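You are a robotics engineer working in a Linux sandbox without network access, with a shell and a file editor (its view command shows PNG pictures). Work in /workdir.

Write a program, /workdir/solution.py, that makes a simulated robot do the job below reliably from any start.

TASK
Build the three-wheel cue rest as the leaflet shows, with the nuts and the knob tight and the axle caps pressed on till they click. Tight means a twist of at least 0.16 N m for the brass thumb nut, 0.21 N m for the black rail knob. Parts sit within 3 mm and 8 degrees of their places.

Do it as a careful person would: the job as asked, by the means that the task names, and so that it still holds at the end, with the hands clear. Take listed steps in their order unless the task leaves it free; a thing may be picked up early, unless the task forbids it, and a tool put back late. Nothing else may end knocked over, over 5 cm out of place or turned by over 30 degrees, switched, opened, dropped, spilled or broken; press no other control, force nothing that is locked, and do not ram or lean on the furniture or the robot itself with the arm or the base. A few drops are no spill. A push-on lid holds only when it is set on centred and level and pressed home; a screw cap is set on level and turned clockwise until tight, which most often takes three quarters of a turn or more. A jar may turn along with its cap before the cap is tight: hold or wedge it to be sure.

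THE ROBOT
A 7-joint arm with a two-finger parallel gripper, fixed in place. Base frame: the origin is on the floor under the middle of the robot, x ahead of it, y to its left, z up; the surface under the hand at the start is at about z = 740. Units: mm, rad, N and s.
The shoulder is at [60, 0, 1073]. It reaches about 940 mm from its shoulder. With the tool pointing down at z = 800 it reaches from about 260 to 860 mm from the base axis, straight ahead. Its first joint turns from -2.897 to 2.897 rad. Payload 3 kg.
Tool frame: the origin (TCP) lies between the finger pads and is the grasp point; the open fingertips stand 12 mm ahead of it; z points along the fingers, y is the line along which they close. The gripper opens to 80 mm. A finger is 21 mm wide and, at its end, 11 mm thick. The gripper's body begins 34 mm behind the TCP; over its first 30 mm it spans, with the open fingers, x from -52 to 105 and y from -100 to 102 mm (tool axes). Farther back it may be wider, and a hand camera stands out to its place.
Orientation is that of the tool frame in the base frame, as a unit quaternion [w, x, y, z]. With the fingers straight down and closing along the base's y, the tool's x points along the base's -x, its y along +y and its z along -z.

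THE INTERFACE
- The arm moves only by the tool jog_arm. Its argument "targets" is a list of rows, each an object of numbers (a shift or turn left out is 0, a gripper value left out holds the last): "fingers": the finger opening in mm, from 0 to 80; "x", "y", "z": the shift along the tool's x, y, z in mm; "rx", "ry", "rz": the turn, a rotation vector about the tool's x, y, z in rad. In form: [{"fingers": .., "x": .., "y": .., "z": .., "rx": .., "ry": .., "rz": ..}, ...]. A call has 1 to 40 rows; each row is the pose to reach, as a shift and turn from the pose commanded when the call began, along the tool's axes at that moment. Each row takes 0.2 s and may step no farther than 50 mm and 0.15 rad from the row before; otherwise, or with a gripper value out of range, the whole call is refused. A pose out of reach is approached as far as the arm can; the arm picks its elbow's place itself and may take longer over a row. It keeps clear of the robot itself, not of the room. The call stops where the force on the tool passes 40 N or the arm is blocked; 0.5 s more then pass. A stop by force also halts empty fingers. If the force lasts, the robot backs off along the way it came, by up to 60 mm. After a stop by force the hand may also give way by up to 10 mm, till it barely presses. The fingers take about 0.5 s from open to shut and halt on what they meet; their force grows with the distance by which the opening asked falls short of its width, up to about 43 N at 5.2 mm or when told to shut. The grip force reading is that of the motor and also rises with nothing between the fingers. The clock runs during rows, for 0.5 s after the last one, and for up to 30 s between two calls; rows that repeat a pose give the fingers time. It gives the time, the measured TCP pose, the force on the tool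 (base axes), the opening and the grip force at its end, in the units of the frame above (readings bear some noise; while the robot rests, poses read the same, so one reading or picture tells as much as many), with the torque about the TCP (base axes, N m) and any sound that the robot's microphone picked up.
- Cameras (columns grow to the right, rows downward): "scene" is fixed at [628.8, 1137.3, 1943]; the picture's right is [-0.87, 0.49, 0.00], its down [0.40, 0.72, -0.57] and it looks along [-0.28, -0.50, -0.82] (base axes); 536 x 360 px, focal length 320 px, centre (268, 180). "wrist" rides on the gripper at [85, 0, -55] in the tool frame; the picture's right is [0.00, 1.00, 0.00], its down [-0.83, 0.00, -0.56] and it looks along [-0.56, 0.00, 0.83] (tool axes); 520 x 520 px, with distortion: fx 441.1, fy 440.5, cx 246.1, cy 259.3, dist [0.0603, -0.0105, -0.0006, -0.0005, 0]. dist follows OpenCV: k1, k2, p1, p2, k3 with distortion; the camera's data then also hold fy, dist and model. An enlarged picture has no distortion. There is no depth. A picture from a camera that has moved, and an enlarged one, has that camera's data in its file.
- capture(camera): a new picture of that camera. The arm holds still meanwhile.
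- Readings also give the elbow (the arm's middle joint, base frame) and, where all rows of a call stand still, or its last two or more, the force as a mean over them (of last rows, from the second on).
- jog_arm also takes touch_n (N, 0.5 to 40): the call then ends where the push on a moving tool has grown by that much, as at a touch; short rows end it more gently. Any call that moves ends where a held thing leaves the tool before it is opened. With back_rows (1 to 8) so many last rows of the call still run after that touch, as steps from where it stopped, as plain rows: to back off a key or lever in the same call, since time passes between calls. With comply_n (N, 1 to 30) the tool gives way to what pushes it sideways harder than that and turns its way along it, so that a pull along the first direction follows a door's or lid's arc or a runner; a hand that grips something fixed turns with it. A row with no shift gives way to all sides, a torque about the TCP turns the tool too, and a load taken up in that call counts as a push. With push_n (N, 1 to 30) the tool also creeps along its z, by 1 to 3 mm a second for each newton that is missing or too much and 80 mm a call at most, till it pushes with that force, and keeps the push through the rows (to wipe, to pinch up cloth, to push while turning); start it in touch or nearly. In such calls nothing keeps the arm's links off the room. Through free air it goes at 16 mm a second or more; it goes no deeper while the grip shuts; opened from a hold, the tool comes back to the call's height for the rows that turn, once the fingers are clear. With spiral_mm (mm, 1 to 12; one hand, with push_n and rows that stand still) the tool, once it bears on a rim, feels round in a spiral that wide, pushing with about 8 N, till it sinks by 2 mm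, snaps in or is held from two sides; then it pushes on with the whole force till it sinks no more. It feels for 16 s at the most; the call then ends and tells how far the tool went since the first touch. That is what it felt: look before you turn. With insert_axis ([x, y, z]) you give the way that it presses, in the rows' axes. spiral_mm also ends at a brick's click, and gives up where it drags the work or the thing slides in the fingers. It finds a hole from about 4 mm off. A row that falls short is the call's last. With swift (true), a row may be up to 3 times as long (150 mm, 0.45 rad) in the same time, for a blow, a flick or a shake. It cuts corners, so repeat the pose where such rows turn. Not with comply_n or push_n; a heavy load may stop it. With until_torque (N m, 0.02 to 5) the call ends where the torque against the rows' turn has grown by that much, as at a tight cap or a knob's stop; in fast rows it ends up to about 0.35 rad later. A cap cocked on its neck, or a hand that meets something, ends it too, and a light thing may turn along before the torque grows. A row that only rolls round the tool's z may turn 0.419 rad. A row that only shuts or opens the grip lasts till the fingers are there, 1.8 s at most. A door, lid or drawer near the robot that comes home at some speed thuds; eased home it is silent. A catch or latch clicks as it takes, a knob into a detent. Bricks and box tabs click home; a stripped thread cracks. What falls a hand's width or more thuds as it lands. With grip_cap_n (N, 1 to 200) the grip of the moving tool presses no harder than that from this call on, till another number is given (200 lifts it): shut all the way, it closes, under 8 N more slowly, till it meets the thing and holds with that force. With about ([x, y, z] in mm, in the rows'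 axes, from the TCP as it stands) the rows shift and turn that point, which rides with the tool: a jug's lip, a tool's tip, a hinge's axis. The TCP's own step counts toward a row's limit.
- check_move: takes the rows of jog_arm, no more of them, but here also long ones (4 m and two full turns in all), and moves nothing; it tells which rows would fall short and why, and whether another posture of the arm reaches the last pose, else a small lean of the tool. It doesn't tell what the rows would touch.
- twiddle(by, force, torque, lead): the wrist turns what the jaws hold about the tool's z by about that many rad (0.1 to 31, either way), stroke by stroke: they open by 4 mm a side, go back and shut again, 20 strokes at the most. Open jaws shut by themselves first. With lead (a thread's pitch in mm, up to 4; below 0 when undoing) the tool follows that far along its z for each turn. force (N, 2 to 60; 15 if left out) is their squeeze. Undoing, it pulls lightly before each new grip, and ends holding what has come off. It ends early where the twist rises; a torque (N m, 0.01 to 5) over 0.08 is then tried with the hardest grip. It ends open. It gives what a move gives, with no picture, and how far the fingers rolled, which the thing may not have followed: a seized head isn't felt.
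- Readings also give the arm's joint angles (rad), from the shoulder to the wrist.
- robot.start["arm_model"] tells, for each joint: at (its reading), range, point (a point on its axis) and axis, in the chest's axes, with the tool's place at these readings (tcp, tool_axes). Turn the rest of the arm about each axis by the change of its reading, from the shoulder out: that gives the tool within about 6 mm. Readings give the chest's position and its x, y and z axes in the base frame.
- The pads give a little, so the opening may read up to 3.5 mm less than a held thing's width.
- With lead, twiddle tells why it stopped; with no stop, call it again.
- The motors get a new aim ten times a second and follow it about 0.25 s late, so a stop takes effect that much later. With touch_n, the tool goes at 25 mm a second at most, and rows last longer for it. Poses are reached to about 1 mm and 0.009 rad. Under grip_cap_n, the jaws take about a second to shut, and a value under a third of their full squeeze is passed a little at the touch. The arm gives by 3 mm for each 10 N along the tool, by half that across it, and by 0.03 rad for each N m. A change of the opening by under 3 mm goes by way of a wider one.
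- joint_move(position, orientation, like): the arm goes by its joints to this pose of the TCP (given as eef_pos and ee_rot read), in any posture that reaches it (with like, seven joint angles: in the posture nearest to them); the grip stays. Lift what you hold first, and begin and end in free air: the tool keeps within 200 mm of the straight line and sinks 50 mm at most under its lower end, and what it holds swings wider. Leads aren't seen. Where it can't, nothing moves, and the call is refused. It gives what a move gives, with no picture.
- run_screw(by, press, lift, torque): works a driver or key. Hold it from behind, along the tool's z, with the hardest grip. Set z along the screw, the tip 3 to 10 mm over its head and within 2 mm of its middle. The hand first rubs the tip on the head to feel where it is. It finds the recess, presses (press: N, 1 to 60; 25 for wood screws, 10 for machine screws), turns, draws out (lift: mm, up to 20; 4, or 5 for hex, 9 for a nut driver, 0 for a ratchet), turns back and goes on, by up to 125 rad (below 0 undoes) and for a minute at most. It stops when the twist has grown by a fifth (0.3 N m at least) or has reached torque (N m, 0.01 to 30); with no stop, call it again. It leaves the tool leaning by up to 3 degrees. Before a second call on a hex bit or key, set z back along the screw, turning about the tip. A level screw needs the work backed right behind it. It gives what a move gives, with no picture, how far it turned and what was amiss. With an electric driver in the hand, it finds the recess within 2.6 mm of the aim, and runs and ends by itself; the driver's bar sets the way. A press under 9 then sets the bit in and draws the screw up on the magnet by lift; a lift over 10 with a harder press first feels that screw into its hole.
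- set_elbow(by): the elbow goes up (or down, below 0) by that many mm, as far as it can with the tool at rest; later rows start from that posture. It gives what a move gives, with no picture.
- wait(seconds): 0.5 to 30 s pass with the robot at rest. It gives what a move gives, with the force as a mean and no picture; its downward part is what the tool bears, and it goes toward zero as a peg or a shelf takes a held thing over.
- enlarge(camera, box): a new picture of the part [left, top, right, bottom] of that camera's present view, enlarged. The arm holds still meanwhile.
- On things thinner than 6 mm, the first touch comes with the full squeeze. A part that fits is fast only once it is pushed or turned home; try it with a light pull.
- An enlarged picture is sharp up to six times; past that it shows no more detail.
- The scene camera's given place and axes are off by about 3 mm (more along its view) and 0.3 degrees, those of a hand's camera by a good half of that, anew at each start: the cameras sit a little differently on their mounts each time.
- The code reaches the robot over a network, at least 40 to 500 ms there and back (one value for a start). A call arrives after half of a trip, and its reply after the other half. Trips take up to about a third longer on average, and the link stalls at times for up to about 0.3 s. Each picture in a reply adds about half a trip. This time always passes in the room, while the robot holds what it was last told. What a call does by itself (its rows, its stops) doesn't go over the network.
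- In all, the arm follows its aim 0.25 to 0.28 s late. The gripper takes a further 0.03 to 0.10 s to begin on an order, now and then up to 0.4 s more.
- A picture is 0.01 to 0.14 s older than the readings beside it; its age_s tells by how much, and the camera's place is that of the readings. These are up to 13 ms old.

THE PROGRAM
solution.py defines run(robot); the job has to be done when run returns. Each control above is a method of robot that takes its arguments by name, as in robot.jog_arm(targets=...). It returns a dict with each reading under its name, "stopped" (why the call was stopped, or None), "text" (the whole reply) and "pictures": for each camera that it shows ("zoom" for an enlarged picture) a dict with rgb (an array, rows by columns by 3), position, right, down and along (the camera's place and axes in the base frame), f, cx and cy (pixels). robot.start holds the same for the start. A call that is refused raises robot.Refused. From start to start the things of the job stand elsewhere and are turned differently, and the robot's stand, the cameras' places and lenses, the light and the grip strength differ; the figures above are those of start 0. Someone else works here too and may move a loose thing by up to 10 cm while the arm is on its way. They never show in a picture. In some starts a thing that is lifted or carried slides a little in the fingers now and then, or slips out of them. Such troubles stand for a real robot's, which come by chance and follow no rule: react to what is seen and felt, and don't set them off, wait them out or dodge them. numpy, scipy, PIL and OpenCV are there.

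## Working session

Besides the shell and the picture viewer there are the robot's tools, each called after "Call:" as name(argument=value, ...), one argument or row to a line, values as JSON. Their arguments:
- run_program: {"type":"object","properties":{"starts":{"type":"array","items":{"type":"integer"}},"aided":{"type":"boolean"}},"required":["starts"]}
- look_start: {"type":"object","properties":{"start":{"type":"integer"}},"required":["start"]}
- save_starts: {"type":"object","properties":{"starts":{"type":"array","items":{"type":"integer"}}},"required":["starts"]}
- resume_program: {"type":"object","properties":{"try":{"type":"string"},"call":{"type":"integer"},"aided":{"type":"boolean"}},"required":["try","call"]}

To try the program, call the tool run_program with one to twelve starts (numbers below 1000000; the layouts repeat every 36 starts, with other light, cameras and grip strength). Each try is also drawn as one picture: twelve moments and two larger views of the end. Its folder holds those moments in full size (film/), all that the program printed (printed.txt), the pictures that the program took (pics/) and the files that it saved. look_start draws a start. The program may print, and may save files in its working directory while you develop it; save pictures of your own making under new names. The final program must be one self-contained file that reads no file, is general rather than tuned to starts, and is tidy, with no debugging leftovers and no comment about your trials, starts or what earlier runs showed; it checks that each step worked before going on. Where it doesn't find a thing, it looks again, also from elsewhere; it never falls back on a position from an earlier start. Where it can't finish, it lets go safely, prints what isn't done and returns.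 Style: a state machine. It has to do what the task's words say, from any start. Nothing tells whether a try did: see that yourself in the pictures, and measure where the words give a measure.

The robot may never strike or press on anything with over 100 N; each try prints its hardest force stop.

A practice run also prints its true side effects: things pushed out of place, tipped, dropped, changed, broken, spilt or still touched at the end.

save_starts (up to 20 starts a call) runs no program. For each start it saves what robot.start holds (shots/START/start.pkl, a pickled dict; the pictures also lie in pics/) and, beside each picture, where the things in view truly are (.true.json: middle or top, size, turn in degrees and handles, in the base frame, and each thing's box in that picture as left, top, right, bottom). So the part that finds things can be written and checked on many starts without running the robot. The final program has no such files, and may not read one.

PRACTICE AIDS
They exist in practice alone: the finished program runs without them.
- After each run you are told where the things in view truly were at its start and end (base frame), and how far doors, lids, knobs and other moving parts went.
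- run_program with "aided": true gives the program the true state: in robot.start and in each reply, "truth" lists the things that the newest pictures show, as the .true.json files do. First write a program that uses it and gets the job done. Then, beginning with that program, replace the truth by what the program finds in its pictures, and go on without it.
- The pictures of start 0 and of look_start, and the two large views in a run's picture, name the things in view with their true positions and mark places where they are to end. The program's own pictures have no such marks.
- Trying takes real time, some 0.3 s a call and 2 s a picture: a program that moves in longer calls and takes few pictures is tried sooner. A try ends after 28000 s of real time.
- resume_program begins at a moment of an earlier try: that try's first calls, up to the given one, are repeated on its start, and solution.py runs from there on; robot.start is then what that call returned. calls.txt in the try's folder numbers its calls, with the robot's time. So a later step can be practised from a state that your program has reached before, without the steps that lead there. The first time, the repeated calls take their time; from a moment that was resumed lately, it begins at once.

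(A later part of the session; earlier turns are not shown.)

```bash
cd /workdir; cat src/70_plans.py; cat dev/log_tail.py dev/build.py dev/lq dev/lg dev/ed.py dev/rec.py
```

```text
# ---------------------------------------------------------------- planning

Grasp = namedtuple("Grasp", "tool approach opening width held")
PITCHES = (0, 0.15, -0.15, 0.3, -0.3, 0.45, -0.45, -0.55, 0.6, 0.75)
LEANS = [(0.5 * abs(pitch) + abs(roll), turn(X * roll) @ tool_axes(0, pitch))
         for roll in (0, 0.15, -0.15, 0.3, -0.3, 0.5, -0.5) for pitch in PITCHES]
LEEWAYS = ((0, 12, 3, 1.3), (0.7, 8, 2, 1.3), (1.6, 6, 1, 1.3), (5, 8, 2, -0.4))    # cost, play, margin, clearance
RELEASE = 8.0       # how much wider than a part the fingers open to let it go
REGRASP = 7.0       # the cost of setting a part down to take it anew


def cheapest(options, work_out):
    """Yields plans, the cheapest first. An option is its least cost and the arguments for work_out,
    which gives the further cost and the plan, or None."""
    heap = [(cost, i, False, item) for i, (cost, *item) in enumerate(options)]
    heapq.heapify(heap)
    while heap:
        cost, i, ready, item = heapq.heappop(heap)
        if ready:
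            yield item
        elif result := work_out(*item):
            heapq.heappush(heap, (cost + result[0], i, True, result[1]))


def headroom(relief, T, load):
    """How far the hand, with these further points in its own frame, is above the relief."""
    return relief.room(np.vstack([body_at(T), apply(T, load)]), 8)


def hand_fits(relief, T):
    return within_reach(T) and relief.room(body_at(T), 6) > 3


def routes(skyline, start, goal, load):
    """Ways from start to goal: up, across and down; higher or nearer to the robot where need be."""
    def raised(T, more, pull):
        T = shifted(T, UP * (max(0.0, 5 - headroom(skyline, T, load)) + more))
        return T, shifted(T, unit((SHOULDER - T[:3, 3]) * [1, 1, 0]) * pull)

    for more, pull in sorted(product((0, 15, 50, 120, 220), (0, 70, 150)), key=sum):
        way = [*raised(start, more, pull), *raised(goal, more, pull)[::-1]]
        if all(headroom(skyline, T, load) > 0 and within_reach(T) for T in through(way[0], way[1:], 20.0)):
            yield way + [goal]


def stations(bench, eyes, target, away, yaw, pitch, unlike):
    """Tool poses that show the target about as asked, and from another side than these views do."""
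    relief, fingers = bench.relief(), finger_points(80, 80)

    def work_out(away, yaw, pitch):
        T = eyes.station(target, away, yaw + bearing(target - SHOULDER), pitch)
        if not within_reach(T) or headroom(bench.skyline, T, fingers) < 5:
            return None
        eye = (T @ eyes.mount.true)[:3, 3]
        sight = target + unit(eye - target) * np.arange(25, away, 3.0)[:, None]
        apart = min([np.linalg.norm(unit(eye - target) - unit(v.camera[:3, 3] - target)) for v in unlike] + [1])
        return 3 * (relief.room(sight, 2) < 0) + 4 * ramp(apart, 0.55, 0), T

    return cheapest([(abs(more_yaw) + 2 * abs(more_pitch) + 4 * (far - 1), away * far, yaw + more_yaw, pitch + more_pitch)
                     for more_yaw in np.arange(-7, 8) * 0.4 for more_pitch in np.arange(-4, 3) * 0.15
                     for far in (1, 1.3)], work_out)


def closing_lines(T, hold, edge):
    """Directions for the fingers to close along, each with its cost; one of them runs along the board's edge."""
    axis = T[:3, :3] @ hold.axis
    if hold.normal is None:
        level_line = unit(np.cross(axis, UP if abs(axis[2]) < 0.99 else edge))
        return [(0.0, turn(axis * twist) @ level_line) for twist in np.arange(24) * np.pi / 12]
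    return [(3 * abs(askew) + 20 * askew ** 2, side * turn(axis * askew) @ T[:3, :3] @ hold.normal)
            for askew in np.arange(-3, 4) * 0.12 for side in (1, -1)]


def lean_in_hand(held):
    return slant(-held[:3, 2])


class Planner:
    """Finds the tool poses to take a part, to seat it and to set it down."""

    def __init__(self, bench, step, part):
        self.bench, self.step, self.kind, self.part = bench, step, step.kind, part
        self.relief, self.mountable = bench.relief(but=part), {}

    def grasps(self):
        """Ways to take the part, the best first, and one for each lean and yaw of the tool."""
        options = [option for hold in self.kind.holds
                   for cost, line in closing_lines(self.part.pose, hold, self.bench.board[:3, 0])
                   if abs(line[2]) < 0.42 for option in self.grasp_options(hold, cost, line)]
        given = []
        for grasp in cheapest(options, self.grasp):
            if all(np.abs(grasp.tool[:3, :3] - R).max() > 0.1 for R in given):
                given.append(grasp.tool[:3, :3])
                yield grasp

    def grasp_options(self, hold, cost, line):
        T, down = self.kind.upright(self.part.pose), unit(line * line[2] - UP)
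        upright = np.c_[np.cross(line, down), line, down]
        axis = upright.T @ T[:3, 2]
        square = np.arctan2(-axis[0], -axis[2])
        for pitch in [*PITCHES, *(p for p in square + np.array([0, 0.08, -0.08]) if min(PITCHES) < p < max(PITCHES))]:
            G = pose(upright @ turn(Y * pitch), apply(T, hold.middle))
            G = nudged(G, [0, 0, hold.depth - FINGER_TIP, 0, 0, 0])
            if not within_reach(G) or not hand_fits(self.relief, shifted(G, UP * 7)):
                continue
            held = self.kind.upright(inverse(G) @ T, -UP)
            lean, direct = lean_in_hand(held), self.is_square(held, hold.width)
            least = cost + hold.cost + 3 * abs(line[2]) + 0.2 * wrist_turn(G) + abs(pitch)
            least += 3 * lean if direct else REGRASP + 6 * max(0.0, lean - max(PITCHES)) ** 0.5
            least += 2 * sum(np.abs(G[:3, :3] - R).max() < 0.4 for R in self.part.tried)
            for x, (extra, *leeway) in product((0, 3.5, -3.5, 6.5, -6.5), LEEWAYS):
                yield least + 0.15 * abs(x) + extra, hold, shifted(G, -x * G[:3, 0]), down, direct, *leeway

    def grasp(self, hold, G, down, direct, play, margin, clearance):
        opening = hold.width + play
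        spread, sweep = finger_points(opening, opening), finger_points(hold.width - 1, opening)
        room = min(self.relief.room(apply(G, spread), margin), self.relief.room(apply(G, sweep), 0))
        short = max(0.0, clearance - room) / -down[2]
        G = shifted(G, -down * short)
        held = inverse(G) @ self.kind.upright(self.part.pose)
        x, _, z = apply(held, hold.patch).T
        share = np.sum((np.abs(x) < FINGER_HALF - 1) & (z < FINGER_TIP - 0.4)) / hold.full
        if share < 0.3 or not hand_fits(self.relief, G):
            return None
        x, y, z = apply(held, self.kind.shape.surface).T
        if np.abs(y[(np.abs(x) < FINGER_HALF + 1) & (z < FINGER_TIP + 1)]).max() > hold.width / 2 + 1.3:
            return None
        above = [shifted(G, -down * way) for way in (8, 16, 28)]
        if any(self.relief.room(apply(A, spread), margin) < 1 or not hand_fits(self.relief, A) for A in above):
            return None
        cost = 0.3 * short + 6 * max(0.0, 0.7 - share)
        if not self.can_mount(held, hold.width):
            cost += self.rightings(held)[0][0] + REGRASP * direct
        return cost, Grasp(G, down, opening, hold.width, held)

    def is_square(self, held, width):
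        """Whether the part sits in the hand as it must to be mounted."""
        return lean_in_hand(held) < self.kind.lean and abs(held[1, 2]) < 0.13 and width == self.kind.holds[0].width

    def can_mount(self, held, width):
        held = self.kind.upright(held, -UP)
        if not self.is_square(held, width):
            return False
        key = tuple(np.r_[held[:3, 3], held[:3, 2] * 30, held[:3, 0] * self.kind.long].round())
        if key not in self.mountable:
            self.mountable[key] = any(self.seatings(held, width))
        return self.mountable[key]

    def seatings(self, held, width):
        """Poses for the part on its seat, each with the height above that at which it is let go."""
        fingers = finger_points(width - 1, width + RELEASE)

        def work_out(seat, margin):
            S = seat @ inverse(held)
            gap = max(0.0, 0.8 - self.relief.room(apply(S, fingers), margin))
            if gap <= self.kind.drop and hand_fits(self.relief, shifted(S, UP * gap)):
                return 0.2 * gap, (seat, gap)
            return None

        seats = [self.bench.seat(self.step) @ pose(turn(UP * 2 * np.pi * k / self.kind.turns))
                 for k in range(self.kind.turns)]
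        return cheapest([(0.3 * wrist_turn(seat @ inverse(held)) + cost, seat, margin)
                         for seat in seats for cost, margin in ((0, 3), (1, 2), (2, 1), (4, 0))], work_out)

    def rightings(self, held):
        """Ways to lean the tool so that the part, let go, ends upright or else on its side: (cost, axes)."""
        leans = LEANS if self.kind.long else LEANS[:len(PITCHES)]
        ups = np.array([R[2] for _, R in leans]).T
        rises = held[:3, 2] @ ups
        tilts = np.arccos(np.clip(np.abs(rises) if self.kind.two_sided else rises, -1, 1))
        tips = grid((-FINGER_HALF, FINGER_HALF), (-25, 25), [FINGER_TIP])
        falls = np.maximum((apply(held, self.kind.shape.surface[::5]) @ ups).min(0) - (tips @ ups).min(0) + 1, 0)
        costs = np.minimum(6 * tilts, 7 + 6 * np.abs(tilts - np.pi / 2)) + 0.3 * falls
        return sorted([(cost + more, R) for cost, (more, R) in zip(costs, leans)], key=lambda item: item[0])

    def layings(self, held, width, near):
        """Tool poses that bring the part down on a free stretch of the board."""
        free = cv2.distanceTransform((self.relief.height == BOARD).astype(np.uint8), cv2.DIST_L2, 5)
        places = apply(self.bench.board, grid(np.arange(-110, 111, 10), np.arange(-320, 321, 10), [0]))
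        clear = free[self.relief.cells(places)] - (22 if self.kind.long else self.kind.shape.radius)
        costs = (4 * ramp(clear, 45, 5) + np.linalg.norm(places - near, axis=1) / 400
                 + 5 * ramp(np.linalg.norm((places - SHOULDER)[:, :2], axis=1), 680, 800))
        points, fingers = apply(held, self.kind.shape.surface[::3]), finger_points(width, width + RELEASE)

        def work_out(place, R):
            L = pose(R, place - R @ held[:3, 3])
            low = min(apply(L, points)[:, 2].min(), apply(L, fingers)[:, 2].min() - 1)
            L = shifted(L, UP * (BOARD - low))
            if (free[self.relief.cells(apply(L, points))].min() > 8 and hand_fits(self.relief, L)
                    and self.relief.room(apply(L, fingers), 4) > 0):
                return 0.0, L
            return None

        return cheapest([(costs[i] + cost + 0.2 * abs(yaw - EASY_YAW), places[i],
                          turn(UP * (yaw + bearing(places[i] - SHOULDER))) @ R)
                         for i in np.argsort(costs)[:120:3] for cost, R in self.rightings(held)[:5]
                         for yaw in np.arange(-3, 7) * np.pi / 6], work_out)

    def is_handy(self, shift, foot):
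        """Whether the part, so shifted, would lie on level ground with room to spare for a plain grasp."""
        ground, board = self.relief.height[self.relief.cells(foot + shift)], self.bench.board
        T = pose(turn(UP * bearing((self.part.pose if self.kind.long else board)[:3, 0])), self.part.pose[:3, 3] + shift)
        fingers, outward = finger_points(0, self.kind.holds[0].width + 8), unit(T[:3, 3] - SHOULDER)
        yaws = np.arange(0, 4, 1 + self.kind.long) * np.pi / 2 + bearing(T[:3, 0])
        tools = (pose(tool_axes(yaw, pitch), [*apply(T, hold.middle)[:2], ground[0] + FINGER_TIP + 4])
                 for hold in self.kind.holds for yaw in yaws for pitch in (0, 0.15, -0.15))
        return np.ptp(ground) == 0 and any(
            within_reach(shifted(G, outward * 10)) and self.relief.room(apply(G, fingers), 5) > 0
            and self.relief.room(body_at(G), 15) > 3 for G in tools)

    def track(self):
        """Shifts that slide the part, round all that stands higher, to the nearest handy place."""
        surface, board = self.kind.shape.surface, self.bench.board
        foot = apply(self.part.pose, (surface * (1 - 1.5 / np.abs(surface).max(0)))[::len(surface) // 150 + 1])
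        shifts = grid(np.arange(-200, 201, 4), np.arange(-720, 721, 4), [0]).reshape(101, -1, 3) @ board[:3, :3].T
        heights = self.relief.height[self.relief.cells(foot + shifts[..., None, :])].max(-1)
        start, places = (50, 180), self.part.pose[:3, 3] + shifts
        x, out = apply(inverse(board), places)[..., 0], np.linalg.norm((places - SHOULDER)[..., :2], axis=-1)
        floor = min(heights[start], foot[:, 2].min() + 2 + 100 * np.linalg.norm(self.part.pose[:2, 2]))
        free = (heights <= floor) & (x >= min(x[start], TABLE_FRONT + 30)) & (out < max(out[start] + 6, 855))
        free = np.pad(free[1:-1, 1:-1], 1)
        toll = 1 + 3 / np.maximum(cv2.distanceTransform(free.astype(np.uint8), cv2.DIST_L2, 5), 1) ** 2
        heap, came_from = [(0.0, start, None)], {}
        while heap:
            cost, cell, last = heapq.heappop(heap)
            if cell in came_from:
                continue
            came_from[cell] = last
            if cost > 5 and (cell[0] + cell[1]) % 3 == 0 and self.is_handy(shifts[cell], foot):
                way = [cell]
                while came_from[way[-1]]:
                    way.append(came_from[way[-1]])
                return np.array([shifts[cell] for cell in way[::-1]])
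            for i, j in product((-1, 0, 1), repeat=2):
                if free[near := (cell[0] + i, cell[1] + j)] and near not in came_from:
                    heapq.heappush(heap, (cost + np.hypot(i, j) * toll[near], near, cell))
        return np.zeros((1, 3))

    def drags(self):
        """Ways to draw the part along its track under the shut fingertips, each as the tool's poses."""
        track, T = self.track()[:60], self.part.pose
        fingers, with_part = finger_points(0, 0), self.bench.relief()
        sideways = unit(np.cross(T[:3, 3] - SHOULDER, UP))

        def work_out(hold, lean, yaw):
            R = turn(sideways * lean) @ tool_axes(yaw + bearing(self.bench.board[:3, 0]))
            tips = grid((-FINGER_HALF, FINGER_HALF), (-11, 11), [FINGER_TIP]) @ R.T
            D = pose(R, apply(T, hold.middle) - tips[tips[:, 2] < tips[:, 2].min() + 3].mean(0))
            D = shifted(D, -UP * with_part.room(apply(D, fingers), 0))
            poses = list(takewhile(lambda P: hand_fits(self.relief, P) and self.relief.room(apply(P, fingers), 1) > 0,
                                   (shifted(D, shift) for shift in track[::2])))
            if len(poses) < 3:
                return None
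            return 6 * (1 - 2 * len(poses) / (len(track) + 1)) + 0.3 * max(0.0, D[2, 3] - T[2, 3] - 22) \
                + 0.1 * wrist_turn(D), poses

        return cheapest([(abs(hold.middle[0]) / 25 + 2 * lean + 2 * (yaw % 3 > 0) / 4, hold, lean, yaw * np.pi / 6)
                         for hold in self.kind.holds for lean in (0, 0.2, 0.35, 0.5, 0.65, 0.8) for yaw in range(12)],
                        work_out)


# ---- development logging
import time, pickle, traceback, sys
np.set_printoptions(precision=2, suppress=True, linewidth=200)
LOG = open('log.txt', 'w'); T0 = time.time(); CUR = {'clock': 0, 'truth': {}, 'n': 0, 'calls': 0}
def log(*a): print(f"{time.time()-T0:5.0f} {CUR['clock']:5.0f} #{CUR['calls']}", *a, file=LOG, flush=True)
_print = print
def print(*a, **k):
    if 'file' not in k: log('PRINT', *a)
    _print(*a, **k)
STD = ('stops so far', 'clock', 'eef_pos', 'ee_rot', 'joint', 'elbow', 'chest', 'wrist_force', 'moment', 'grip', 'mean', 'truth')
class Spy:
    def __init__(s, r): s.r = r; s.start = r.start; s.Refused = r.Refused
    def note(s, o, k):
        CUR['clock'] = o['clock']; CUR['F'] = np.array(o['wrist_force']); CUR['q'] = np.array(o['joint angles']); CUR['elbow'] = np.array(o['elbow'])
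        x = [l[:110].split(';')[0] for l in o['text'].split('\n') if l and not l.startswith(STD)]
        if x: log('      ', {a: b for a, b in k.items() if a != 'targets'}, x, o['wrist_force'], o['grip_width'])
        return o
    def jog_arm(s, **k): CUR['calls'] += 1; return s.note(s.r.jog_arm(**k), k)
    def wait(s, **k): CUR['calls'] += 1; return s.note(s.r.wait(**k), k)
    def set_elbow(s, **k): CUR['calls'] += 1; q = CUR['q']; o = s.note(s.r.set_elbow(**k), {}); log('    set_elbow', q, CUR['q']); return o
    def joint_move(s, **k):
        CUR['calls'] += 1
        try: o = s.note(s.r.joint_move(**k), {})
        except s.r.Refused as e: log('    joint_move refused', e); raise
        log('    joint_move', CUR['q']); return o
    def check_move(s, **k):
        CUR['calls'] += 1; o = s.r.check_move(**k)
        if 'would fall short' in o:
            CUR['cm'] = CUR.get('cm', 0) + 1
            if CUR['cm'] < 30 or CUR['cm'] % 20 == 0: log('       check_move', o['would fall short'][:120])
        return o
    def enlarge(s, **k):
        CUR['calls'] += 1; o = s.r.enlarge(**k); CUR['truth'] = o.get('truth') or []; return o
def true_near(kind, p):
    ts = [t for t in CUR['truth'] if t['name'].endswith(kind.name.split()[-1])]
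    if not ts: return 'no truth'
    t = min(ts, key=lambda t: np.linalg.norm(t['centre'] - p))
    return f"truth d {np.array(t['centre']) - p} tilt {t.get('tilt')}"
def box_mid(kind, T):
    if kind is ARM: return apply(T, [0, 0, 12.5])
    return T[:3, 3]
def overlay(name, shape, T, views, hidden):
    ims = []
    for v in views[-3:]:
        im = np.clip(v.rgb[..., ::-1] * 1.35, 0, 255).astype(np.uint8).copy()
        o = Outline(v, shape, T, hidden); off, tr, sp = o.match(.15)
        for (u, w), t in zip(o.pixels, tr): cv2.circle(im, (int(u*16+.5), int(w*16+.5)), 20, (0, 255, 0) if t > .3 else (0, 0, 255), -1, cv2.LINE_AA, 4)
        ims.append(cv2.resize(im, (520, 520)))
    cv2.imwrite(f"d{CUR['calls']:04d}_{name.replace(' ', '')}.jpg", np.hstack(ims), [1, 80])
REC = []
def vmeta(v): return dict(call=v.call, given=v.given, focal=v.focal, centre=v.centre, opening=v.opening)
_enlarge = Eyes.enlarge
def enlarge(self, box):
    v = _enlarge(self, box); v.call = CUR['calls']; v.truth = CUR['truth']; return v
Eyes.enlarge = enlarge
def record(what, kind, views, **k):
    b = CUR['b']; m = b.eyes.mount
    with open('rec.pkl', 'ab') as f:
        pickle.dump(dict(what=what, kind=kind.name if kind else None, views=[vmeta(v) for v in views], mount=(m.given, m.error, m.scale),
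                         frame=b.bench.frame, board=b.bench.board, fitted=[s.fitted for s in b.steps], step=b.steps.index(b.step),
                         tool=b.arm.pose, held=b.held, truth=CUR['truth'], **k), f)
_locate = locate
def locate(kind, views, near, hidden):
    T = _locate(kind, views, near, hidden); ag = agreement(kind.shape, T, views, hidden)
    log('    locate', kind.name, T[:3, 3], 'tilt %.0f' % np.degrees(slant(T[:3, 2])), 'ag', ag, 'spot', (near - T)[:2, 3], true_near(kind, box_mid(kind, T)) if ag.mean() > .2 else '')
    record('locate', kind, views, near=near, out=T)
    if kind is CUR['b'].step.kind: overlay('loc_' + kind.name, kind.shape, T, views, hidden)
    return T
_in_hand = in_hand
def in_hand(kind, view, held, hidden):
    H = _in_hand(kind, view, held, hidden); T = view.tool @ H
    log('    in_hand', H[:3, 3], 'moved', (H - held)[:3, 3], 'axis', H[:2, 2], 'ag', agreement(kind.shape, T, [view], hidden), 'w', view.opening, true_near(kind, box_mid(kind, T)))
    record('in_hand', kind, [view], near=held, out=H); overlay('hand_' + kind.name, kind.shape, T, [view], hidden)
    return H
_on_peg = on_peg
def on_peg(kind, views, seat, hidden):
    T = _on_peg(kind, views, seat, hidden)
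    log('    on_peg', difference(seat, T), 'ag', agreement(kind.shape, T, views, hidden), true_near(kind, box_mid(kind, T)))
    record('on_peg', kind, views, near=seat, out=T); overlay('peg_' + kind.name, kind.shape, T, views, hidden)
    return T
_las = Builder.look_at_seat
def look_at_seat(self):
    F = self.bench.frame; S = self.bench.seat(self.step); v = _las(self)
    log('    frame', difference(F, self.bench.frame)[[0, 1, 5]] * [1, 1, 100], 'seat', (self.bench.seat(self.step) - S)[:2, 3], 'ag', agreement(FRAME, self.bench.frame, [v], self.hidden(frame=False)),
        *(('base', difference(self.step.base.seat, self.step.base.fitted)[[0, 1, 5]] * [1, 1, 100]) if self.step.base else ()))
    record('seat', self.step.kind, [v], near=F)
    return v
Builder.look_at_seat = look_at_seat
_height = Builder.height
def height(self):
    h = _height(self)
    if CUR.get('h') != CUR['calls']: log('    height %.2f' % h, 'xy', (self.arm.pose @ self.held - self.bench.seat(self.step))[:2, 3], 'F', CUR['F'])
    CUR['h'] = CUR['calls']; return h
Builder.height = height
_grasps = Planner.grasps
def grasps(self):
    for g in _grasps(self):
        log('    grasp w', g.width, g.opening, 'yaw %.2f lean %.2f' % (posture(g.tool)[0], slant(-g.tool[:3, 2])), 'held', g.held[:3, 3], g.held[:2, 2], 'r %.0f' % np.hypot(*(g.tool[:2, 3] - SHOULDER[:2])))
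        yield g
Planner.grasps = grasps
_drags = Planner.drags
def drags(self):
    for d in _drags(self):
        log('    drag', len(d), 'yaw %.2f lean %.2f' % (posture(d[0])[0], slant(-d[0][:3, 2])), 'on part', apply(inverse(self.part.pose), d[0][:3, 3]), 'by', (d[-1] - d[0])[:2, 3])
        yield d
Planner.drags = drags
_likeness = likeness
def likeness(kind, T, views, hidden):
    x = _likeness(kind, T, views, hidden)
    if LOOKS[kind].dark is not None: log('    likeness', kind.name, '%.2f' % x, 'shade', np.array([shade(v, kind.shape, T) for v in views]))
    return x
def traced(name):
    f = getattr(Builder, name)
    def g(self):
        log(name.upper(), self.steps.index(self.step), self.step.kind.name, 'hitches', self.step.hitches, *(('q', CUR['q'], 'elbow z', CUR['elbow'][2]) if name in ('choose', 'recover') and 'q' in CUR else ()))
        if name == 'choose' and self.bench:
            with open('state.pkl', 'ab') as fh:
                m = self.eyes.mount
                pickle.dump(dict(call=CUR['calls'], mount=(m.given, m.error, m.scale), offset=self.arm.offset, frame=self.bench.frame, board=self.bench.board, leaflet=CUR.get('leaflet'),
                                 steps=[(s.fitted, s.fast, s.done) for s in self.steps], loose=[(p.kind.name, p.pose) for p in self.bench.loose]), fh)
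            if CUR.get('stop') and CUR['stop'](self): return None
        r = f(self)
        if name in ('survey', 'search'):
            log('   ', dict(Counter(p.kind.name for p in self.bench.loose)), self.eyes.mount.error[:3, 3], self.eyes.mount.scale, self.arm.offset)
        return r
    setattr(Builder, name, g)
for n in 'find_frame survey choose search inspect pick drag carry lay_down insert screw tighten check recover give_up finish'.split():
    if hasattr(Builder, n): traced(n)
_lay = Bench.lay_out
def lay_out(self, board, leaflet): CUR['leaflet'] = leaflet; _lay(self, board, leaflet)
Bench.lay_out = lay_out
def run(robot):
    b = CUR['b'] = Builder(Spy(robot))
    try:
        CUR.get('main', Builder.work)(b)
    except Exception:
        log(traceback.format_exc()); raise
    log('END', sum(s.done for s in b.steps), 'hitches', [s.hitches for s in b.steps], 'cpu %.0f' % time.process_time())
import sys,glob
s=''.join(open(f).read() for f in sorted(glob.glob('/workdir/src/*.py')))
open('/workdir/dev/lib.py','w').write(s)
for t in sys.argv[1:]: s+='\n'+open(t).read()
open('/workdir/solution.py','w').write(s.rstrip()+'\n')
#!/bin/bash
# brief log: states that are out of the ordinary
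dev/lg "$@" | grep -v "CHOOSE\|INSPECT\|PICK\|CARRY\|INSERT\|CHECK\|likeness\| frame \[\|touch_n': 4\|no truth\|SCREW\|TIGHTEN" | cut -c1-${W:-150}
#!/bin/bash
# usage: lg run_dir [from_call] [to_call]
grep -v "\['stops so far[^']*'\]" runs/$1/log.txt | sed -e "s/'stops so far[^']*', //; s/the force on the tool changed by as much as was asked/touch/; s/the torque grew by the amount asked/torque/; s/stopped in row/r/; s/  */ /g" | awk -v a=${2:-0} -v b=${3:-99999} '{n=substr($3,2)+0; if (n>=a && n<=b) {$1="";$2="";print substr($0,3,230)}}'
import glob
def sub(a,b,path=None):
    hits=[p for p in ([path] if path else sorted(glob.glob('/workdir/src/*.py'))) if a in open(p).read()]
    assert len(hits)==1 and open(hits[0]).read().count(a)==1,(hits,a)
    s=open(hits[0]).read(); open(hits[0],'w').write(s.replace(a,b))
def cut(a,z,b):
    """replace from a up to (not including) z"""
    hits=[p for p in sorted(glob.glob('/workdir/src/*.py')) if a in open(p).read()]
    assert len(hits)==1 and open(hits[0]).read().count(a)==1,(hits,a)
    s=open(hits[0]).read(); i=s.index(a); j=s.index(z,i+1) if z else len(s); open(hits[0],'w').write(s[:i]+b+s[j:])
import sys
sys.path.insert(0,'/workdir/dev')
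from common import *
def recs(run,name='rec.pkl'):
    out=[]
    with open(f'/workdir/runs/{run}/{name}','rb') as f:
        while True:
            try: out.append(pickle.load(f))
            except EOFError: return out
```

```bash
cd /workdir; cat dev/common.py; cat dev/e_twist.py; ls runs/020_start4 | head -30; ls runs/018_start1 | head; ls runs/020_start4/pics | wc -l
```

```text
import sys,pickle,json,glob,time
sys.path.insert(0,'/workdir/dev')
from lib import *
np.set_printoptions(precision=3,suppress=True,linewidth=170)
def draw(view,shape,T,hidden=None,im=None,reach=.15):
    if im is None: im=np.clip(view.rgb[...,::-1]*1.4,0,255).astype(np.uint8).copy()
    o=Outline(view,shape,T,hidden); off,tr,sp=o.match(reach)
    for (u,v),t in zip(o.pixels,tr): cv2.circle(im,(int(u*16+.5),int(v*16+.5)),20,(0,255,0) if t>.3 else (0,0,255),-1,cv2.LINE_AA,4)
    return im
def sheet(ims,cols,path,size=None):
    if size: ims=[cv2.resize(i,(size,size),interpolation=cv2.INTER_AREA) for i in ims]
    ims=list(ims)
    while len(ims)%cols: ims.append(ims[0]*0)
    cv2.imwrite(path,np.vstack([np.hstack(ims[i:i+cols]) for i in range(0,len(ims),cols)]))
def load_view(png,mount):
    p=json.load(open(png.replace('.png','.json'))); p['rgb']=cv2.imread(png)[...,::-1]; return View(p,mount)
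def default_mount():
    R=np.array([[0,1,0],[-.8273,0,-.5618],[-.5618,0,.8273]]).T
    return Mount(pose(Rotation.from_matrix(R).as_matrix(),[85.1,0,-55.5]))
DATA={int(p.split('start')[1].split('/')[0]):p for p in sorted(glob.glob('/workdir/runs/01[2-9]_start*/data.pkl'))}
def load(s):
    pics,given,clock=pickle.load(open(DATA[s],'rb')); m=Mount(given); out=[]; truth={}
    for lab,p,tr,tcp in pics:
        out.append((lab,p,tcp))
        for t in tr: truth[(t['name'],tuple(t['centre']))]=t
    return out,m,list(truth.values())
def mk(p,m):
    p=dict(p); p['rgb']=cv2.imdecode(p['rgb'],1); return View(p,m)
def bgr(v,g=1.3): return np.clip(v.rgb[...,::-1]*g,0,255).astype(np.uint8).copy()
def loaded(s):
    P,m,tr=load(s); m.error,m.scale,F,B=pickle.load(open('/workdir/tmp/cal.pkl','rb'))[s]
    return P,m,tr,F,B
def mk(p,m,op=80):
    p=dict(p); p['rgb']=cv2.imdecode(p['rgb'],1); return View(p,m,op)
KINDS=dict(arm=ARM,bar=BAR,washer=WASHER,spacer=SPACER,wheel=WHEEL,cap=CAP,nut=NUT,knob=KNOB)
def KIND(n):
    for k,v in KINDS.items():
        if n.endswith(k): return v
def tighten(self):
    arm, robot = self.arm, self.robot
    def yaw():
        o = robot.enlarge(camera='wrist', box=[150, 250, 350, 450])
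        ts = [t for t in o['truth'] if t['name'].endswith('nut') and np.linalg.norm(np.array(t['centre']) - arm.pose[:3, 3]) < 30]
        return ts[0]['yaw'] if ts else None
    def M():
        out = [arm.twist]
        for _ in range(2): arm.wait(); out.append(arm.twist)
        return out
    for n in range(5):
        self.wind_back(1.6 + 0.13 * n); self.look_at_seat(); free = M(); self.grip_nut(); log('X grip free', free, 'M', M(), 'nut', yaw(), 'w', arm.opening)
        for k in range(3 if n < 4 else 0):
            y = posture(arm.pose)[0]; arm.roll(1.2 if k == 0 else 0.4, step=0.05, until_torque=0.24)
            log('X   twist by %.2f' % (y - posture(arm.pose)[0]), arm.stop[:12], 'M', M(), 'nut', yaw(), 'w', arm.opening)
        if n == 4:
            for k in range(12):
                arm.roll(0.07, step=0.04); log('X   step M', M()[:2], 'nut', yaw(), 'w', arm.opening)
    self.step.fast = True; self.let_go()
    way = bearing(arm.pose[:3, 3] - SHOULDER); home = pose(tool_axes(way + EASY_YAW), SHOULDER + 470 * heading(way) - 130 * UP)
    arm.move(shifted(arm.aim, UP * 100), home)
    arm.note(robot.joint_move(position=home[:3, 3].tolist(), orientation=np.roll(Rotation.from_matrix(home[:3, :3]).as_quat(), 1).tolist(), like=[way + 2, -0.5, -2, 2.3, -0.8, 0.85, -0.78])); arm.aim = arm.pose
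    arm.move(shifted(home, heading(way) * 150 - UP * 60)); log('X flipped', arm.joints)
    return self.check
Builder.tighten = tighten
def main(b):
    for i, s in enumerate(b.steps):
        if i not in (0, 3, 6): s.done = True
    b.work()
CUR['main'] = main
calls.txt
d0048_loc_slidearm.jpg
d0058_hand_slidearm.jpg
d0072_loc_slidearm.jpg
d0084_hand_slidearm.jpg
d0090_hand_slidearm.jpg
d0103_peg_slidearm.jpg
d0111_loc_washer.jpg
d0121_hand_washer.jpg
d0127_hand_washer.jpg
d0139_peg_washer.jpg
d0147_loc_thumbnut.jpg
d0158_hand_thumbnut.jpg
d0164_hand_thumbnut.jpg
d0173_peg_thumbnut.jpg
d0192_peg_thumbnut.jpg
d0209_peg_thumbnut.jpg
d0221_peg_thumbnut.jpg
d0385_peg_thumbnut.jpg
d0389_peg_thumbnut.jpg
d0393_peg_thumbnut.jpg
d0402_peg_thumbnut.jpg
d0410_peg_thumbnut.jpg
d0414_peg_thumbnut.jpg
d0419_peg_thumbnut.jpg
d0428_peg_thumbnut.jpg
d0435_peg_thumbnut.jpg
d0601_peg_thumbnut.jpg
d0605_peg_thumbnut.jpg
film.png
calls.txt
d0048_loc_slidearm.jpg
d0057_hand_slidearm.jpg
d0071_loc_slidearm.jpg
d0080_hand_slidearm.jpg
d0086_hand_slidearm.jpg
d0097_peg_slidearm.jpg
d0101_peg_slidearm.jpg
d0109_loc_slidearm.jpg
d0118_hand_slidearm.jpg
0ls: cannot access 'runs/020_start4/pics': No such file or directory
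```

```bash
cd /workdir; for s in 1 3 4 5 6 9 10 14 18; do echo "== $s"; grep -h "PRINT\|END" runs/018_start$s/log.txt | cut -c1-200; done
```

```text
== 1
 1103   764 #584 PRINT spacer: the part isn't where it was
 1584  1166 #935 PRINT axle cap: the fingers can't get at the part
 1965  1421 #1128 PRINT The cue rest is built.
 1965  1421 #1128 END 20 hitches [1, 0, 0, 0, 0, 0, 0, 0, 0, 1, 0, 0, 0, 0, 0, 0, 0, 1, 1, 0] cpu 146
== 3
 1539  1164 #822 PRINT axle cap: the part doesn't go onto its peg
 1711  1262 #887 PRINT axle cap: the part doesn't go onto its peg
 1872  1358 #950 PRINT axle cap: the part doesn't go onto its peg
 2084  1496 #1046 PRINT axle cap: the part doesn't go onto its peg
 2661  1862 #1297 PRINT The cue rest is built.
 2661  1862 #1297 END 20 hitches [0, 0, 0, 0, 0, 0, 0, 0, 0, 0, 0, 0, 0, 0, 0, 6, 2, 0, 0, 0] cpu 149
== 4
  655   606 #424 PRINT thumb nut: the part isn't where it was
 1265   970 #661 PRINT thumb nut: it doesn't get tight
 1389  1061 #735 PRINT thumb nut: it doesn't get tight
 1558  1155 #809 PRINT thumb nut: it doesn't get tight
 2222  1646 #1162 PRINT axle cap: the part doesn't go onto its peg
 2496  1788 #1257 PRINT axle cap: the part doesn't go onto its peg
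 3080  2174 #1539 PRINT The cue rest is built.
 3080  2174 #1539 END 20 hitches [1, 1, 0, 0, 0, 0, 0, 1, 6, 0, 0, 0, 0, 0, 0, 2, 3, 0, 0, 0] cpu 166
== 5
 1356  1012 #815 PRINT wheel: the fingers met something
 1827  1343 #1082 PRINT axle cap: the part doesn't go onto its peg
 1997  1430 #1145 PRINT axle cap: the part doesn't go onto its peg
 2152  1509 #1205 PRINT axle cap: the part doesn't go onto its peg
 2527  1740 #1386 PRINT The cue rest is built.
 2527  1740 #1386 END 20 hitches [1, 0, 1, 0, 0, 0, 0, 0, 1, 0, 0, 0, 0, 1, 0, 0, 0, 7, 0, 0] cpu 171
== 6
 1835  1425 #939 PRINT axle cap: the part doesn't go onto its peg
 2629  2037 #1310 PRINT The cue rest is built.
 2629  2037 #1310 END 20 hitches [0, 1, 0, 0, 0, 0, 0, 0, 0, 0, 0, 0, 0, 0, 0, 4, 0, 0, 4, 0] cpu 177
== 9
 1877  1587 #950 PRINT clamp bar: the arm was stopped on its way
 2348  1959 #1158 PRINT The cue rest is built.
 2348  1959 #1158 END 20 hitches [0, 0, 0, 0, 0, 0, 0, 0, 0, 0, 0, 1, 0, 0, 0, 0, 0, 0, 3, 1] cpu 162
== 10
  459   433 #307 PRINT thumb nut: the part isn't where it was
 1821  1400 #963 PRINT axle cap: the part doesn't go onto its peg
 1997  1494 #1022 PRINT axle cap: the part doesn't go onto its peg
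 2528  1826 #1253 PRINT The cue rest is built.
 2528  1826 #1253 END 20 hitches [1, 1, 0, 0, 0, 0, 1, 0, 1, 0, 0, 0, 0, 0, 0, 0, 4, 0, 0, 0] cpu 152
== 14
 1342   971 #766 PRINT wheel: the fingers met something
 1944  1386 #1108 PRINT The cue rest is built.
 1944  1386 #1108 END 20 hitches [0, 0, 1, 0, 0, 0, 0, 0, 1, 0, 0, 0, 0, 1, 0, 0, 0, 0, 0, 0] cpu 144
== 18
  979   716 #478 PRINT thumb nut: the part isn't where it was
 2002  1455 #989 PRINT axle cap: the part doesn't go onto its peg
 2397  1732 #1174 PRINT The cue rest is built.
 2397  1732 #1174 END 20 hitches [0, 0, 0, 0, 0, 0, 0, 0, 3, 0, 0, 0, 0, 0, 0, 0, 0, 2, 0, 0] cpu 144
```

```bash
cd /workdir; export W=170; echo "--- 1 spacer"; dev/lq 018_start1 568 600; echo "--- 1 cap"; dev/lq 018_start1 915 960; echo "--- 4 nut"; dev/lq 018_start4 408 440;  echo "--- 10 nut"; dev/lq 018_start10 292 325; echo "--- 18 nut"; dev/lq 018_start18 462 530
```

```text
--- 1 spacer
#572 on_peg [ 0.07 0.02 -0.23 -0. -0.01 -0. ] ag [0.56] truth d [-99.25 97.48 -0.31] tilt 0
#580 locate spacer [516.74 421.57 752.77] tilt 1 ag [0.53 0.6 ] spot [0.08 1.09] truth d [-0.74 0.43 0.23] tilt 0
#580 locate axle cap [516.69 421.63 750.98] tilt 179 ag [0.57 0.65] spot [0.13 1.02] truth d [-75.69 -4.63 3.02] tilt 0
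#580 grasp w 15 27 yaw 1.35 lean 0.02 held [ 0. 0. 10.] [-0.01 -0. ] r 621
#584 PRINT spacer: the part isn't where it was
#584 RECOVER 9 spacer hitches 1 q [ 0.25 0.68 0.51 1.93 -0.53 0.66 -1. ] elbow z 1273.2
#599 locate spacer [440.78 416.52 753.52] tilt 3 ag [0.24 0.23] spot [-0.41 2.33] truth d [ 49.22 -71.52 -0.52] tilt 0
#599 locate axle cap [441.01 416.42 754.5 ] tilt 0 ag [0.6 0.65] spot [-0.64 2.43] truth d [-0.01 0.58 -0.5 ] tilt 0
--- 1 cap
#920 {'push_n': 6} ['heard: snap'] [1.3, -3.3, 5.1] 14.0
#927 on_peg [ 0.19 0.23 -0.39 -0.01 0. 0. ] ag [0.6] truth d [-11.69 -47.9 1.02] tilt 0
#935 locate axle cap [175.97 724.59 751.84] tilt 88 ag [0.51 0.24] spot [3.08 8.36] truth d [ 70.03 -283.59 43.16] tilt 0
#935 DRAG 17 axle cap hitches 0
#935 PRINT axle cap: the fingers can't get at the part
#935 RECOVER 17 axle cap hitches 1 q [ 0.83 1.11 0.89 1.28 -0.88 1.14 -0.72] elbow z 1163.3
#946 locate axle cap [629.54 196.11 745.51] tilt 0 ag [0.62 0.67] spot [-1.36 -0.79] truth d [-0.54 -0.11 -0.51] tilt 0
#946 grasp w 15 27 yaw 0.72 lean 0.00 held [-0. 0. 9.3] [-0. -0.] r 602
#955 in_hand [0.04 0.04 9.24] moved [0.03 0.04 0.04] axis [-0.01 -0. ] ag [0.54] w 13.7 truth d [0.16 0.41 0.07] tilt 0
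--- 4 nut
#412 on_peg [ 0.05 0.18 0.15 0.01 -0. 0. ] ag [0.58] truth d [-0. -0.18 -0.62] tilt 0
#420 locate thumb nut [ 675.88 -289.53 747.51] tilt 0 ag [0.41 0.47] spot [1.76 0.43] truth d [ 0.12 -0.47 0.49] tilt 0
#420 grasp w 26 38 yaw 1.49 lean 0.00 held [0. 0. 8.6] [0. 0.] r 681
#424 PRINT thumb nut: the part isn't where it was
#424 RECOVER 7 thumb nut hitches 1 q [-1. 0.9 0.66 1.63 -0.69 0.85 -1.1 ] elbow z 1217.0
#439 locate thumb nut [ 652.25 -341.55 747.51] tilt 0 ag [0.42 0.39] spot [ 0.92 -0.05] truth d [-0.25 0.55 0.49] tilt 0
#439 grasp w 26 38 yaw 0.79 lean 0.00 held [0. 0. 8.6] [-0. -0.] r 684
--- 10 nut
#295 on_peg [ 0.49 -0.29 0.27 0.01 -0. -0. ] ag [0.57] truth d [ 0.15 0.81 -0.3 ] tilt 0
#303 locate thumb nut [428.52 285.3 756.5 ] tilt 0 ag [0.5 0.42] spot [-0.45 2.61] truth d [-0.52 0.7 -0.5 ] tilt 0
#303 grasp w 26 38 yaw 0.65 lean 0.00 held [ 0. -0. 8.6] [ 0. -0.] r 466
#307 PRINT thumb nut: the part isn't where it was
#307 RECOVER 6 thumb nut hitches 1 q [ 0.08 0.34 0.51 2.48 -0.44 0.39 -0.34] elbow z 1344.1
#322 locate thumb nut [501.12 115.09 756.8 ] tilt 1 ag [0.51 0.48] spot [ 1.17 -0.6 ] truth d [-0.12 -0.09 -0.8 ] tilt 0
#322 grasp w 26 38 yaw 0.79 lean 0.01 held [0. 0. 8.6] [ 0. -0.] r 456
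--- 18 nut
#465 on_peg [ 0.05 -0.17 0.14 -0.02 0.01 0. ] ag [0.55] truth d [ 0.12 0.86 -0.57] tilt 0
#474 locate thumb nut [ 506.54 -234.81 747.5 ] tilt 0 ag [0.42 0.42] spot [ 1.51 -0.07] truth d [0.46 0.81 0.5 ] tilt 0
#474 grasp w 26 38 yaw 0.75 lean 0.00 held [0. 0. 8.6] [-0. -0.] r 505
#478 PRINT thumb nut: the part isn't where it was
#478 RECOVER 8 thumb nut hitches 1 q [-2.4 -0.95 1.98 2.26 1.26 0.9 -1.54] elbow z 1231.0
#485 SEARCH 8 thumb nut hitches 1
#503 {'wheel': 3, 'clamp bar': 1, 'rail knob': 1, 'axle cap': 3, 'spacer': 3} [-1.51 -2.72 1.86] 0.9970473796760487 [-0.3 -0.48 0.18]
#503 SEARCH 8 thumb nut hitches 2
#521 {'wheel': 3, 'clamp bar': 1, 'rail knob': 1, 'axle cap': 4, 'spacer': 3, 'thumb nut': 1} [-1.51 -2.72 1.86] 0.9970473796760487 [-0.3 -0.48 0.18]
#530 locate thumb nut [ 444.36 -304.11 747.74] tilt 1 ag [0.47 0.46] spot [ 1.26 -0.14] truth d [0.64 0.11 0.26] tilt 0
#530 grasp w 26 38 yaw 0.67 lean 0.02 held [-0. -0. 8.6] [-0. -0.] r 490
```

```bash
cd /workdir; export W=190; echo "--- 5 wheel"; dev/lq 018_start5 800 835; echo "--- 14 wheel"; dev/lq 018_start14 750 790; echo "--- 9 bar"; dev/lq 018_start9 925 1020
```

```text
--- 5 wheel
#802 on_peg [ 0.06 0.04 -0.44 -0.02 -0. -0. ] ag [0.59] truth d [0.27 0.2 0.6 ] tilt 0
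#810 locate wheel [449.06 240.64 751.1 ] tilt 34 ag [0.58 0.52] spot [-0.04 1.97] truth d [-0.06 0.36 -0.1 ] tilt 34
#810 grasp w 26 38 yaw 0.23 lean 0.55 held [0.64 0. 9.75] [ 0.05 -0. ] r 453
#815 {'touch_n': 5} ['out of reach, approached as far as the arm can: row 3 (row 3: joint 6 at its end (1 is at the shoulder)'] [0.5, 0.3, -0.6] 38.0
#815 PRINT wheel: the fingers met something
#815 RECOVER 13 wheel hitches 1 q [ 0.02 0.5 0.44 2.75 -0.01 -0.58 -0.41] elbow z 1316.0
#827 locate wheel [449.15 240.84 751.25] tilt 34 ag [0.58 0.54] spot [-0.82 1.63] truth d [-0.15 0.16 -0.25] tilt 34
#827 grasp w 26 38 yaw 3.38 lean 0.59 held [-0.53 0. 9.48] [-0. 0.] r 453
--- 14 wheel
#753 on_peg [-0.04 -0.41 -0.26 0. 0. -0. ] ag [0.63] truth d [ 0.03 -0.01 -0.06] tilt 0
#761 locate wheel [425.57 336.56 752.1 ] tilt 37 ag [0.61 0.59] spot [1.37 1.71] truth d [-0.57 0.44 -0.1 ] tilt 37
#761 grasp w 26 38 yaw 0.05 lean 0.55 held [ 0.12 -0. 8.89] [0.1 0. ] r 492
#766 {'touch_n': 5} ['out of reach, approached as far as the arm can: row 7 (row 7: joint 6 at its end (1 is at the shoulder)'] [0.2, -0.1, 0.0] 37.9
#766 PRINT wheel: the fingers met something
#766 RECOVER 13 wheel hitches 1 q [ 0.61 0.56 0.12 2.61 0.04 -0.57 -0.12] elbow z 1299.3
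#778 locate wheel [425.64 336.37 752. ] tilt 38 ag [0.6 0.62] spot [1.41 1.3 ] truth d [-0.64 0.63 0. ] tilt 37
#778 grasp w 26 38 yaw 3.18 lean 0.66 held [ 0. -0. 8.7] [ 0. -0.] r 492
#788 in_hand [-0.88 0.15 8.13] moved [-0.44 0.15 -0.21] axis [-0. 0.] ag [0.61] w 24.4 truth d [-0.46 0.31 -0.27] tilt 37
--- 9 bar
#931 on_peg [-0.45 -0.02 -1.02 0.01 -0.02 -0. ] ag [0.51] truth d [ 0.45 -0.44 0.38] tilt 0
#939 locate clamp bar [133.16 715.51 753.99] tilt 0 ag [0.44 0.62] spot [-2.25 0.69] truth d [ 0.84 -0.51 0.01] tilt 0
#939 grasp w 22 34 yaw -0.46 lean 0.00 held [0. 0. 9.] [-0. 0.] r 719
#948 in_hand [-0.66 0.13 8.95] moved [-0.13 0.13 0.17] axis [0. 0.01] ag [0.5] w 21.7 truth d [ 0.68 -0.21 -0.21] tilt 0
#950 {} ['r 12: the held thing left the tool'] [4.2, -1.9, -0.4] 0.0
#950 PRINT clamp bar: the arm was stopped on its way
#950 RECOVER 18 clamp bar hitches 1 q [ 0.73 0.83 0.45 1.55 -0.44 0.85 -0.86] elbow z 1231.7
#957 on_peg [-0.1 -0.69 10.45 0.01 -0.01 0. ] ag [0.11] truth d [-152.15 55.83 -28.79] tilt 10
#961 on_peg [-0.34 -0.25 -0.05 0.02 0.03 0.02] ag [0.03 0.1 ] truth d [-152.2 56.12 -18.27] tilt 10
#965 on_peg [ 0.29 -1.64 3.31 0.02 0.01 -0.01] ag [0.08 0.05 0.17] truth d [-152.73 54.47 -21.62] tilt 10
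#965 SEARCH 18 clamp bar hitches 2
#971 {'rail knob': 1, 'axle cap': 1} [-3.35 0.14 0.04] 0.998219567053578 [-0.53 -0.2 0.07]
#980 locate clamp bar [502.13 614.47 759.12] tilt 22 ag [0.09 0.12] spot [ 9.49 -11.27]
#980 SEARCH 18 clamp bar hitches 2
#998 {'rail knob': 1, 'axle cap': 1, 'clamp bar': 1} [-3.35 0.14 0.04] 0.998219567053578 [-0.53 -0.2 0.07]
#1006 locate clamp bar [261.38 666.84 761.24] tilt 12 ag [0.49 0.24] spot [-3.18 14.52] truth d [ 0.62 -0.84 0.76] tilt 10
#1006 grasp w 22 34 yaw 0.36 lean 0.20 held [-0. 0. 9.] [-0. -0.] r 695
#1015 in_hand [-0.59 0.34 8.34] moved [-0.41 0.34 -0.4 ] axis [-0.02 0. ] ag [0.53] w 21.6 truth d [ 1.21 -1.13 0.59] tilt 10
```

```bash
cd /workdir; grep -h " X " runs/020_start4/log.txt | head -42 | cut -c13-150; dev/lg 020_start4 375 400 | cut -c1-170
```

```text
#232 X grip free [0.0, 0.0, -0.03] M [0.02, -0.05, -0.01] nut -150.0 w 25.2
#236 X   twist by 0.40 stopped in r M [-0.08, -0.03, -0.04] nut -158.0 w 24.6
#240 X   twist by 0.02 stopped in r M [-0.09, 0.02, -0.01] nut -160.0 w 24.6
#244 X   twist by 0.03 stopped in r M [-0.01, -0.04, 0.0] nut -160.0 w 24.6
#255 X grip free [0.01, 0.01, 0.0] M [0.0, -0.01, -0.04] nut -160.0 w 24.3
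#259 X   twist by 0.06 stopped in r M [-0.04, 0.01, -0.02] nut -161.0 w 24.3
#263 X   twist by 0.03 stopped in r M [-0.06, 0.0, 0.01] nut -161.0 w 24.3
#267 X   twist by 0.02 stopped in r M [0.01, 0.06, 0.07] nut -161.0 w 24.5
#278 X grip free [0.03, 0.0, -0.01] M [0.01, 0.01, -0.01] nut -161.0 w 25.0
#282 X   twist by 0.22 stopped in r M [0.0, -0.07, -0.04] nut -162.0 w 24.5
#286 X   twist by 0.02 stopped in r M [0.02, 0.06, 0.05] nut -162.0 w 24.6
#290 X   twist by 0.40  M [-0.03, -0.03, -0.04] nut -162.0 w 24.7
#301 X grip free [0.02, -0.01, 0.02] M [0.0, 0.05, -0.04] nut -162.0 w 24.8
#305 X   twist by 0.38 stopped in r M [-0.03, 0.0, 0.01] nut -163.0 w 24.6
#309 X   twist by 0.40  M [-0.02, 0.02, -0.06] nut -163.0 w 24.7
#313 X   twist by 0.12 stopped in r M [-0.05, -0.03, 0.01] nut -164.0 w 24.6
#324 X grip free [-0.01, -0.01, 0.0] M [0.02, 0.08, 0.06] nut -163.0 w 24.5
#328 X   step M [0.15, 0.11] nut -163.0 w 24.5
#332 X   step M [0.21, 0.07] nut -164.0 w 25.0
#336 X   step M [0.17, 0.06] nut -164.0 w 24.9
#340 X   step M [0.07, -0.02] nut -164.0 w 24.9
#344 X   step M [0.0, 0.0] nut -164.0 w 24.8
#348 X   step M [-0.03, -0.05] nut -164.0 w 24.7
#352 X   step M [0.1, 0.08] nut -164.0 w 24.7
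#356 X   step M [0.24, 0.16] nut -165.0 w 24.7
#360 X   step M [0.22, 0.06] nut -165.0 w 24.7
#364 X   step M [0.13, 0.1] nut -165.0 w 24.8
#368 X   step M [0.14, 0.08] nut -165.0 w 24.9
#372 X   step M [0.09, 0.01] nut -166.0 w 24.9
#378 X flipped [2.546, -0.682, -2.269, 1.918, -0.688, 0.873, -0.342]
#446 X grip free [0.01, -0.03, -0.01] M [0.0, 0.05, -0.03] nut -165.0 w 24.6
#450 X   twist by 1.13 stopped in r M [-0.02, -0.05, 0.13] nut -166.0 w 24.6
#454 X   twist by 0.41  M [0.06, 0.02, -0.01] nut -166.0 w 24.6
#458 X   twist by 0.09 stopped in r M [-0.06, 0.04, -0.05] nut -166.0 w 24.6
#469 X grip free [0.02, -0.02, 0.0] M [-0.02, 0.04, -0.07] nut -166.0 w 25.0
#473 X   twist by 0.18 stopped in r M [-0.1, 0.0, 0.03] nut -166.0 w 24.7
#477 X   twist by 0.03 stopped in r M [-0.03, 0.08, 0.11] nut -167.0 w 24.5
#481 X   twist by 0.40  M [0.04, -0.07, 0.03] nut -167.0 w 24.7
#492 X grip free [0.01, -0.03, 0.02] M [0.11, 0.02, 0.12] nut -167.0 w 25.0
#496 X   twist by 0.33 stopped in r M [-0.05, 0.0, 0.05] nut -167.0 w 24.5
#500 X   twist by 0.40  M [0.04, -0.1, -0.03] nut -167.0 w 24.4
#504 X   twist by 0.12 stopped in r M [-0.05, 0.04, 0.0] nut -167.0 w 24.4
#377 joint_move [ 1.64 -0.23 -1.45 2.47 -0.34 0.73 -0.53]
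#378 X flipped [2.546, -0.682, -2.269, 1.918, -0.688, 0.873, -0.342]
#378 CHECK 6 thumb nut hitches 0
#380 {} ['out of reach, approached as far as the arm can: row 1'] [-0.6, -0.1, -0.2] 79.7
#380 set_elbow [ 1.52 -0.12 -1.32 2.48 -0.18 0.7 -0.65] [ 1.52 -0.12 -1.32 2.48 -0.18 0.7 -0.65]
#381 joint_move [ 0.36 -0.03 -0.15 2.48 -0.01 0.7 -0.77]
#385 frame [-0.54 0.24 0.48] seat [-0.54 -0.15] ag [0.37]
#385 on_peg [ 0.9 -1.4 3.36 0.05 0.01 0. ] ag [0.47] truth d [ 0.83 1.76 -3.84] tilt 0
#389 frame [-0.11 0.07 -0.82] seat [-0.12 0.73] ag [0.44]
#389 on_peg [-0.08 -2.53 0.29 0.02 0. -0. ] ag [0.54 0.52] truth d [-0.03 -0.11 -0.76] tilt 0
#393 frame [-0.22 -0.08 0.6 ] seat [-0.22 -0.57] ag [0.35]
#393 on_peg [ 0.17 -2.22 1.59 0.04 -0. 0. ] ag [0.53 0.28 0.23] truth d [ 0.45 0.77 -2.06] tilt 0
#398 SCREW 6 thumb nut hitches 1
```

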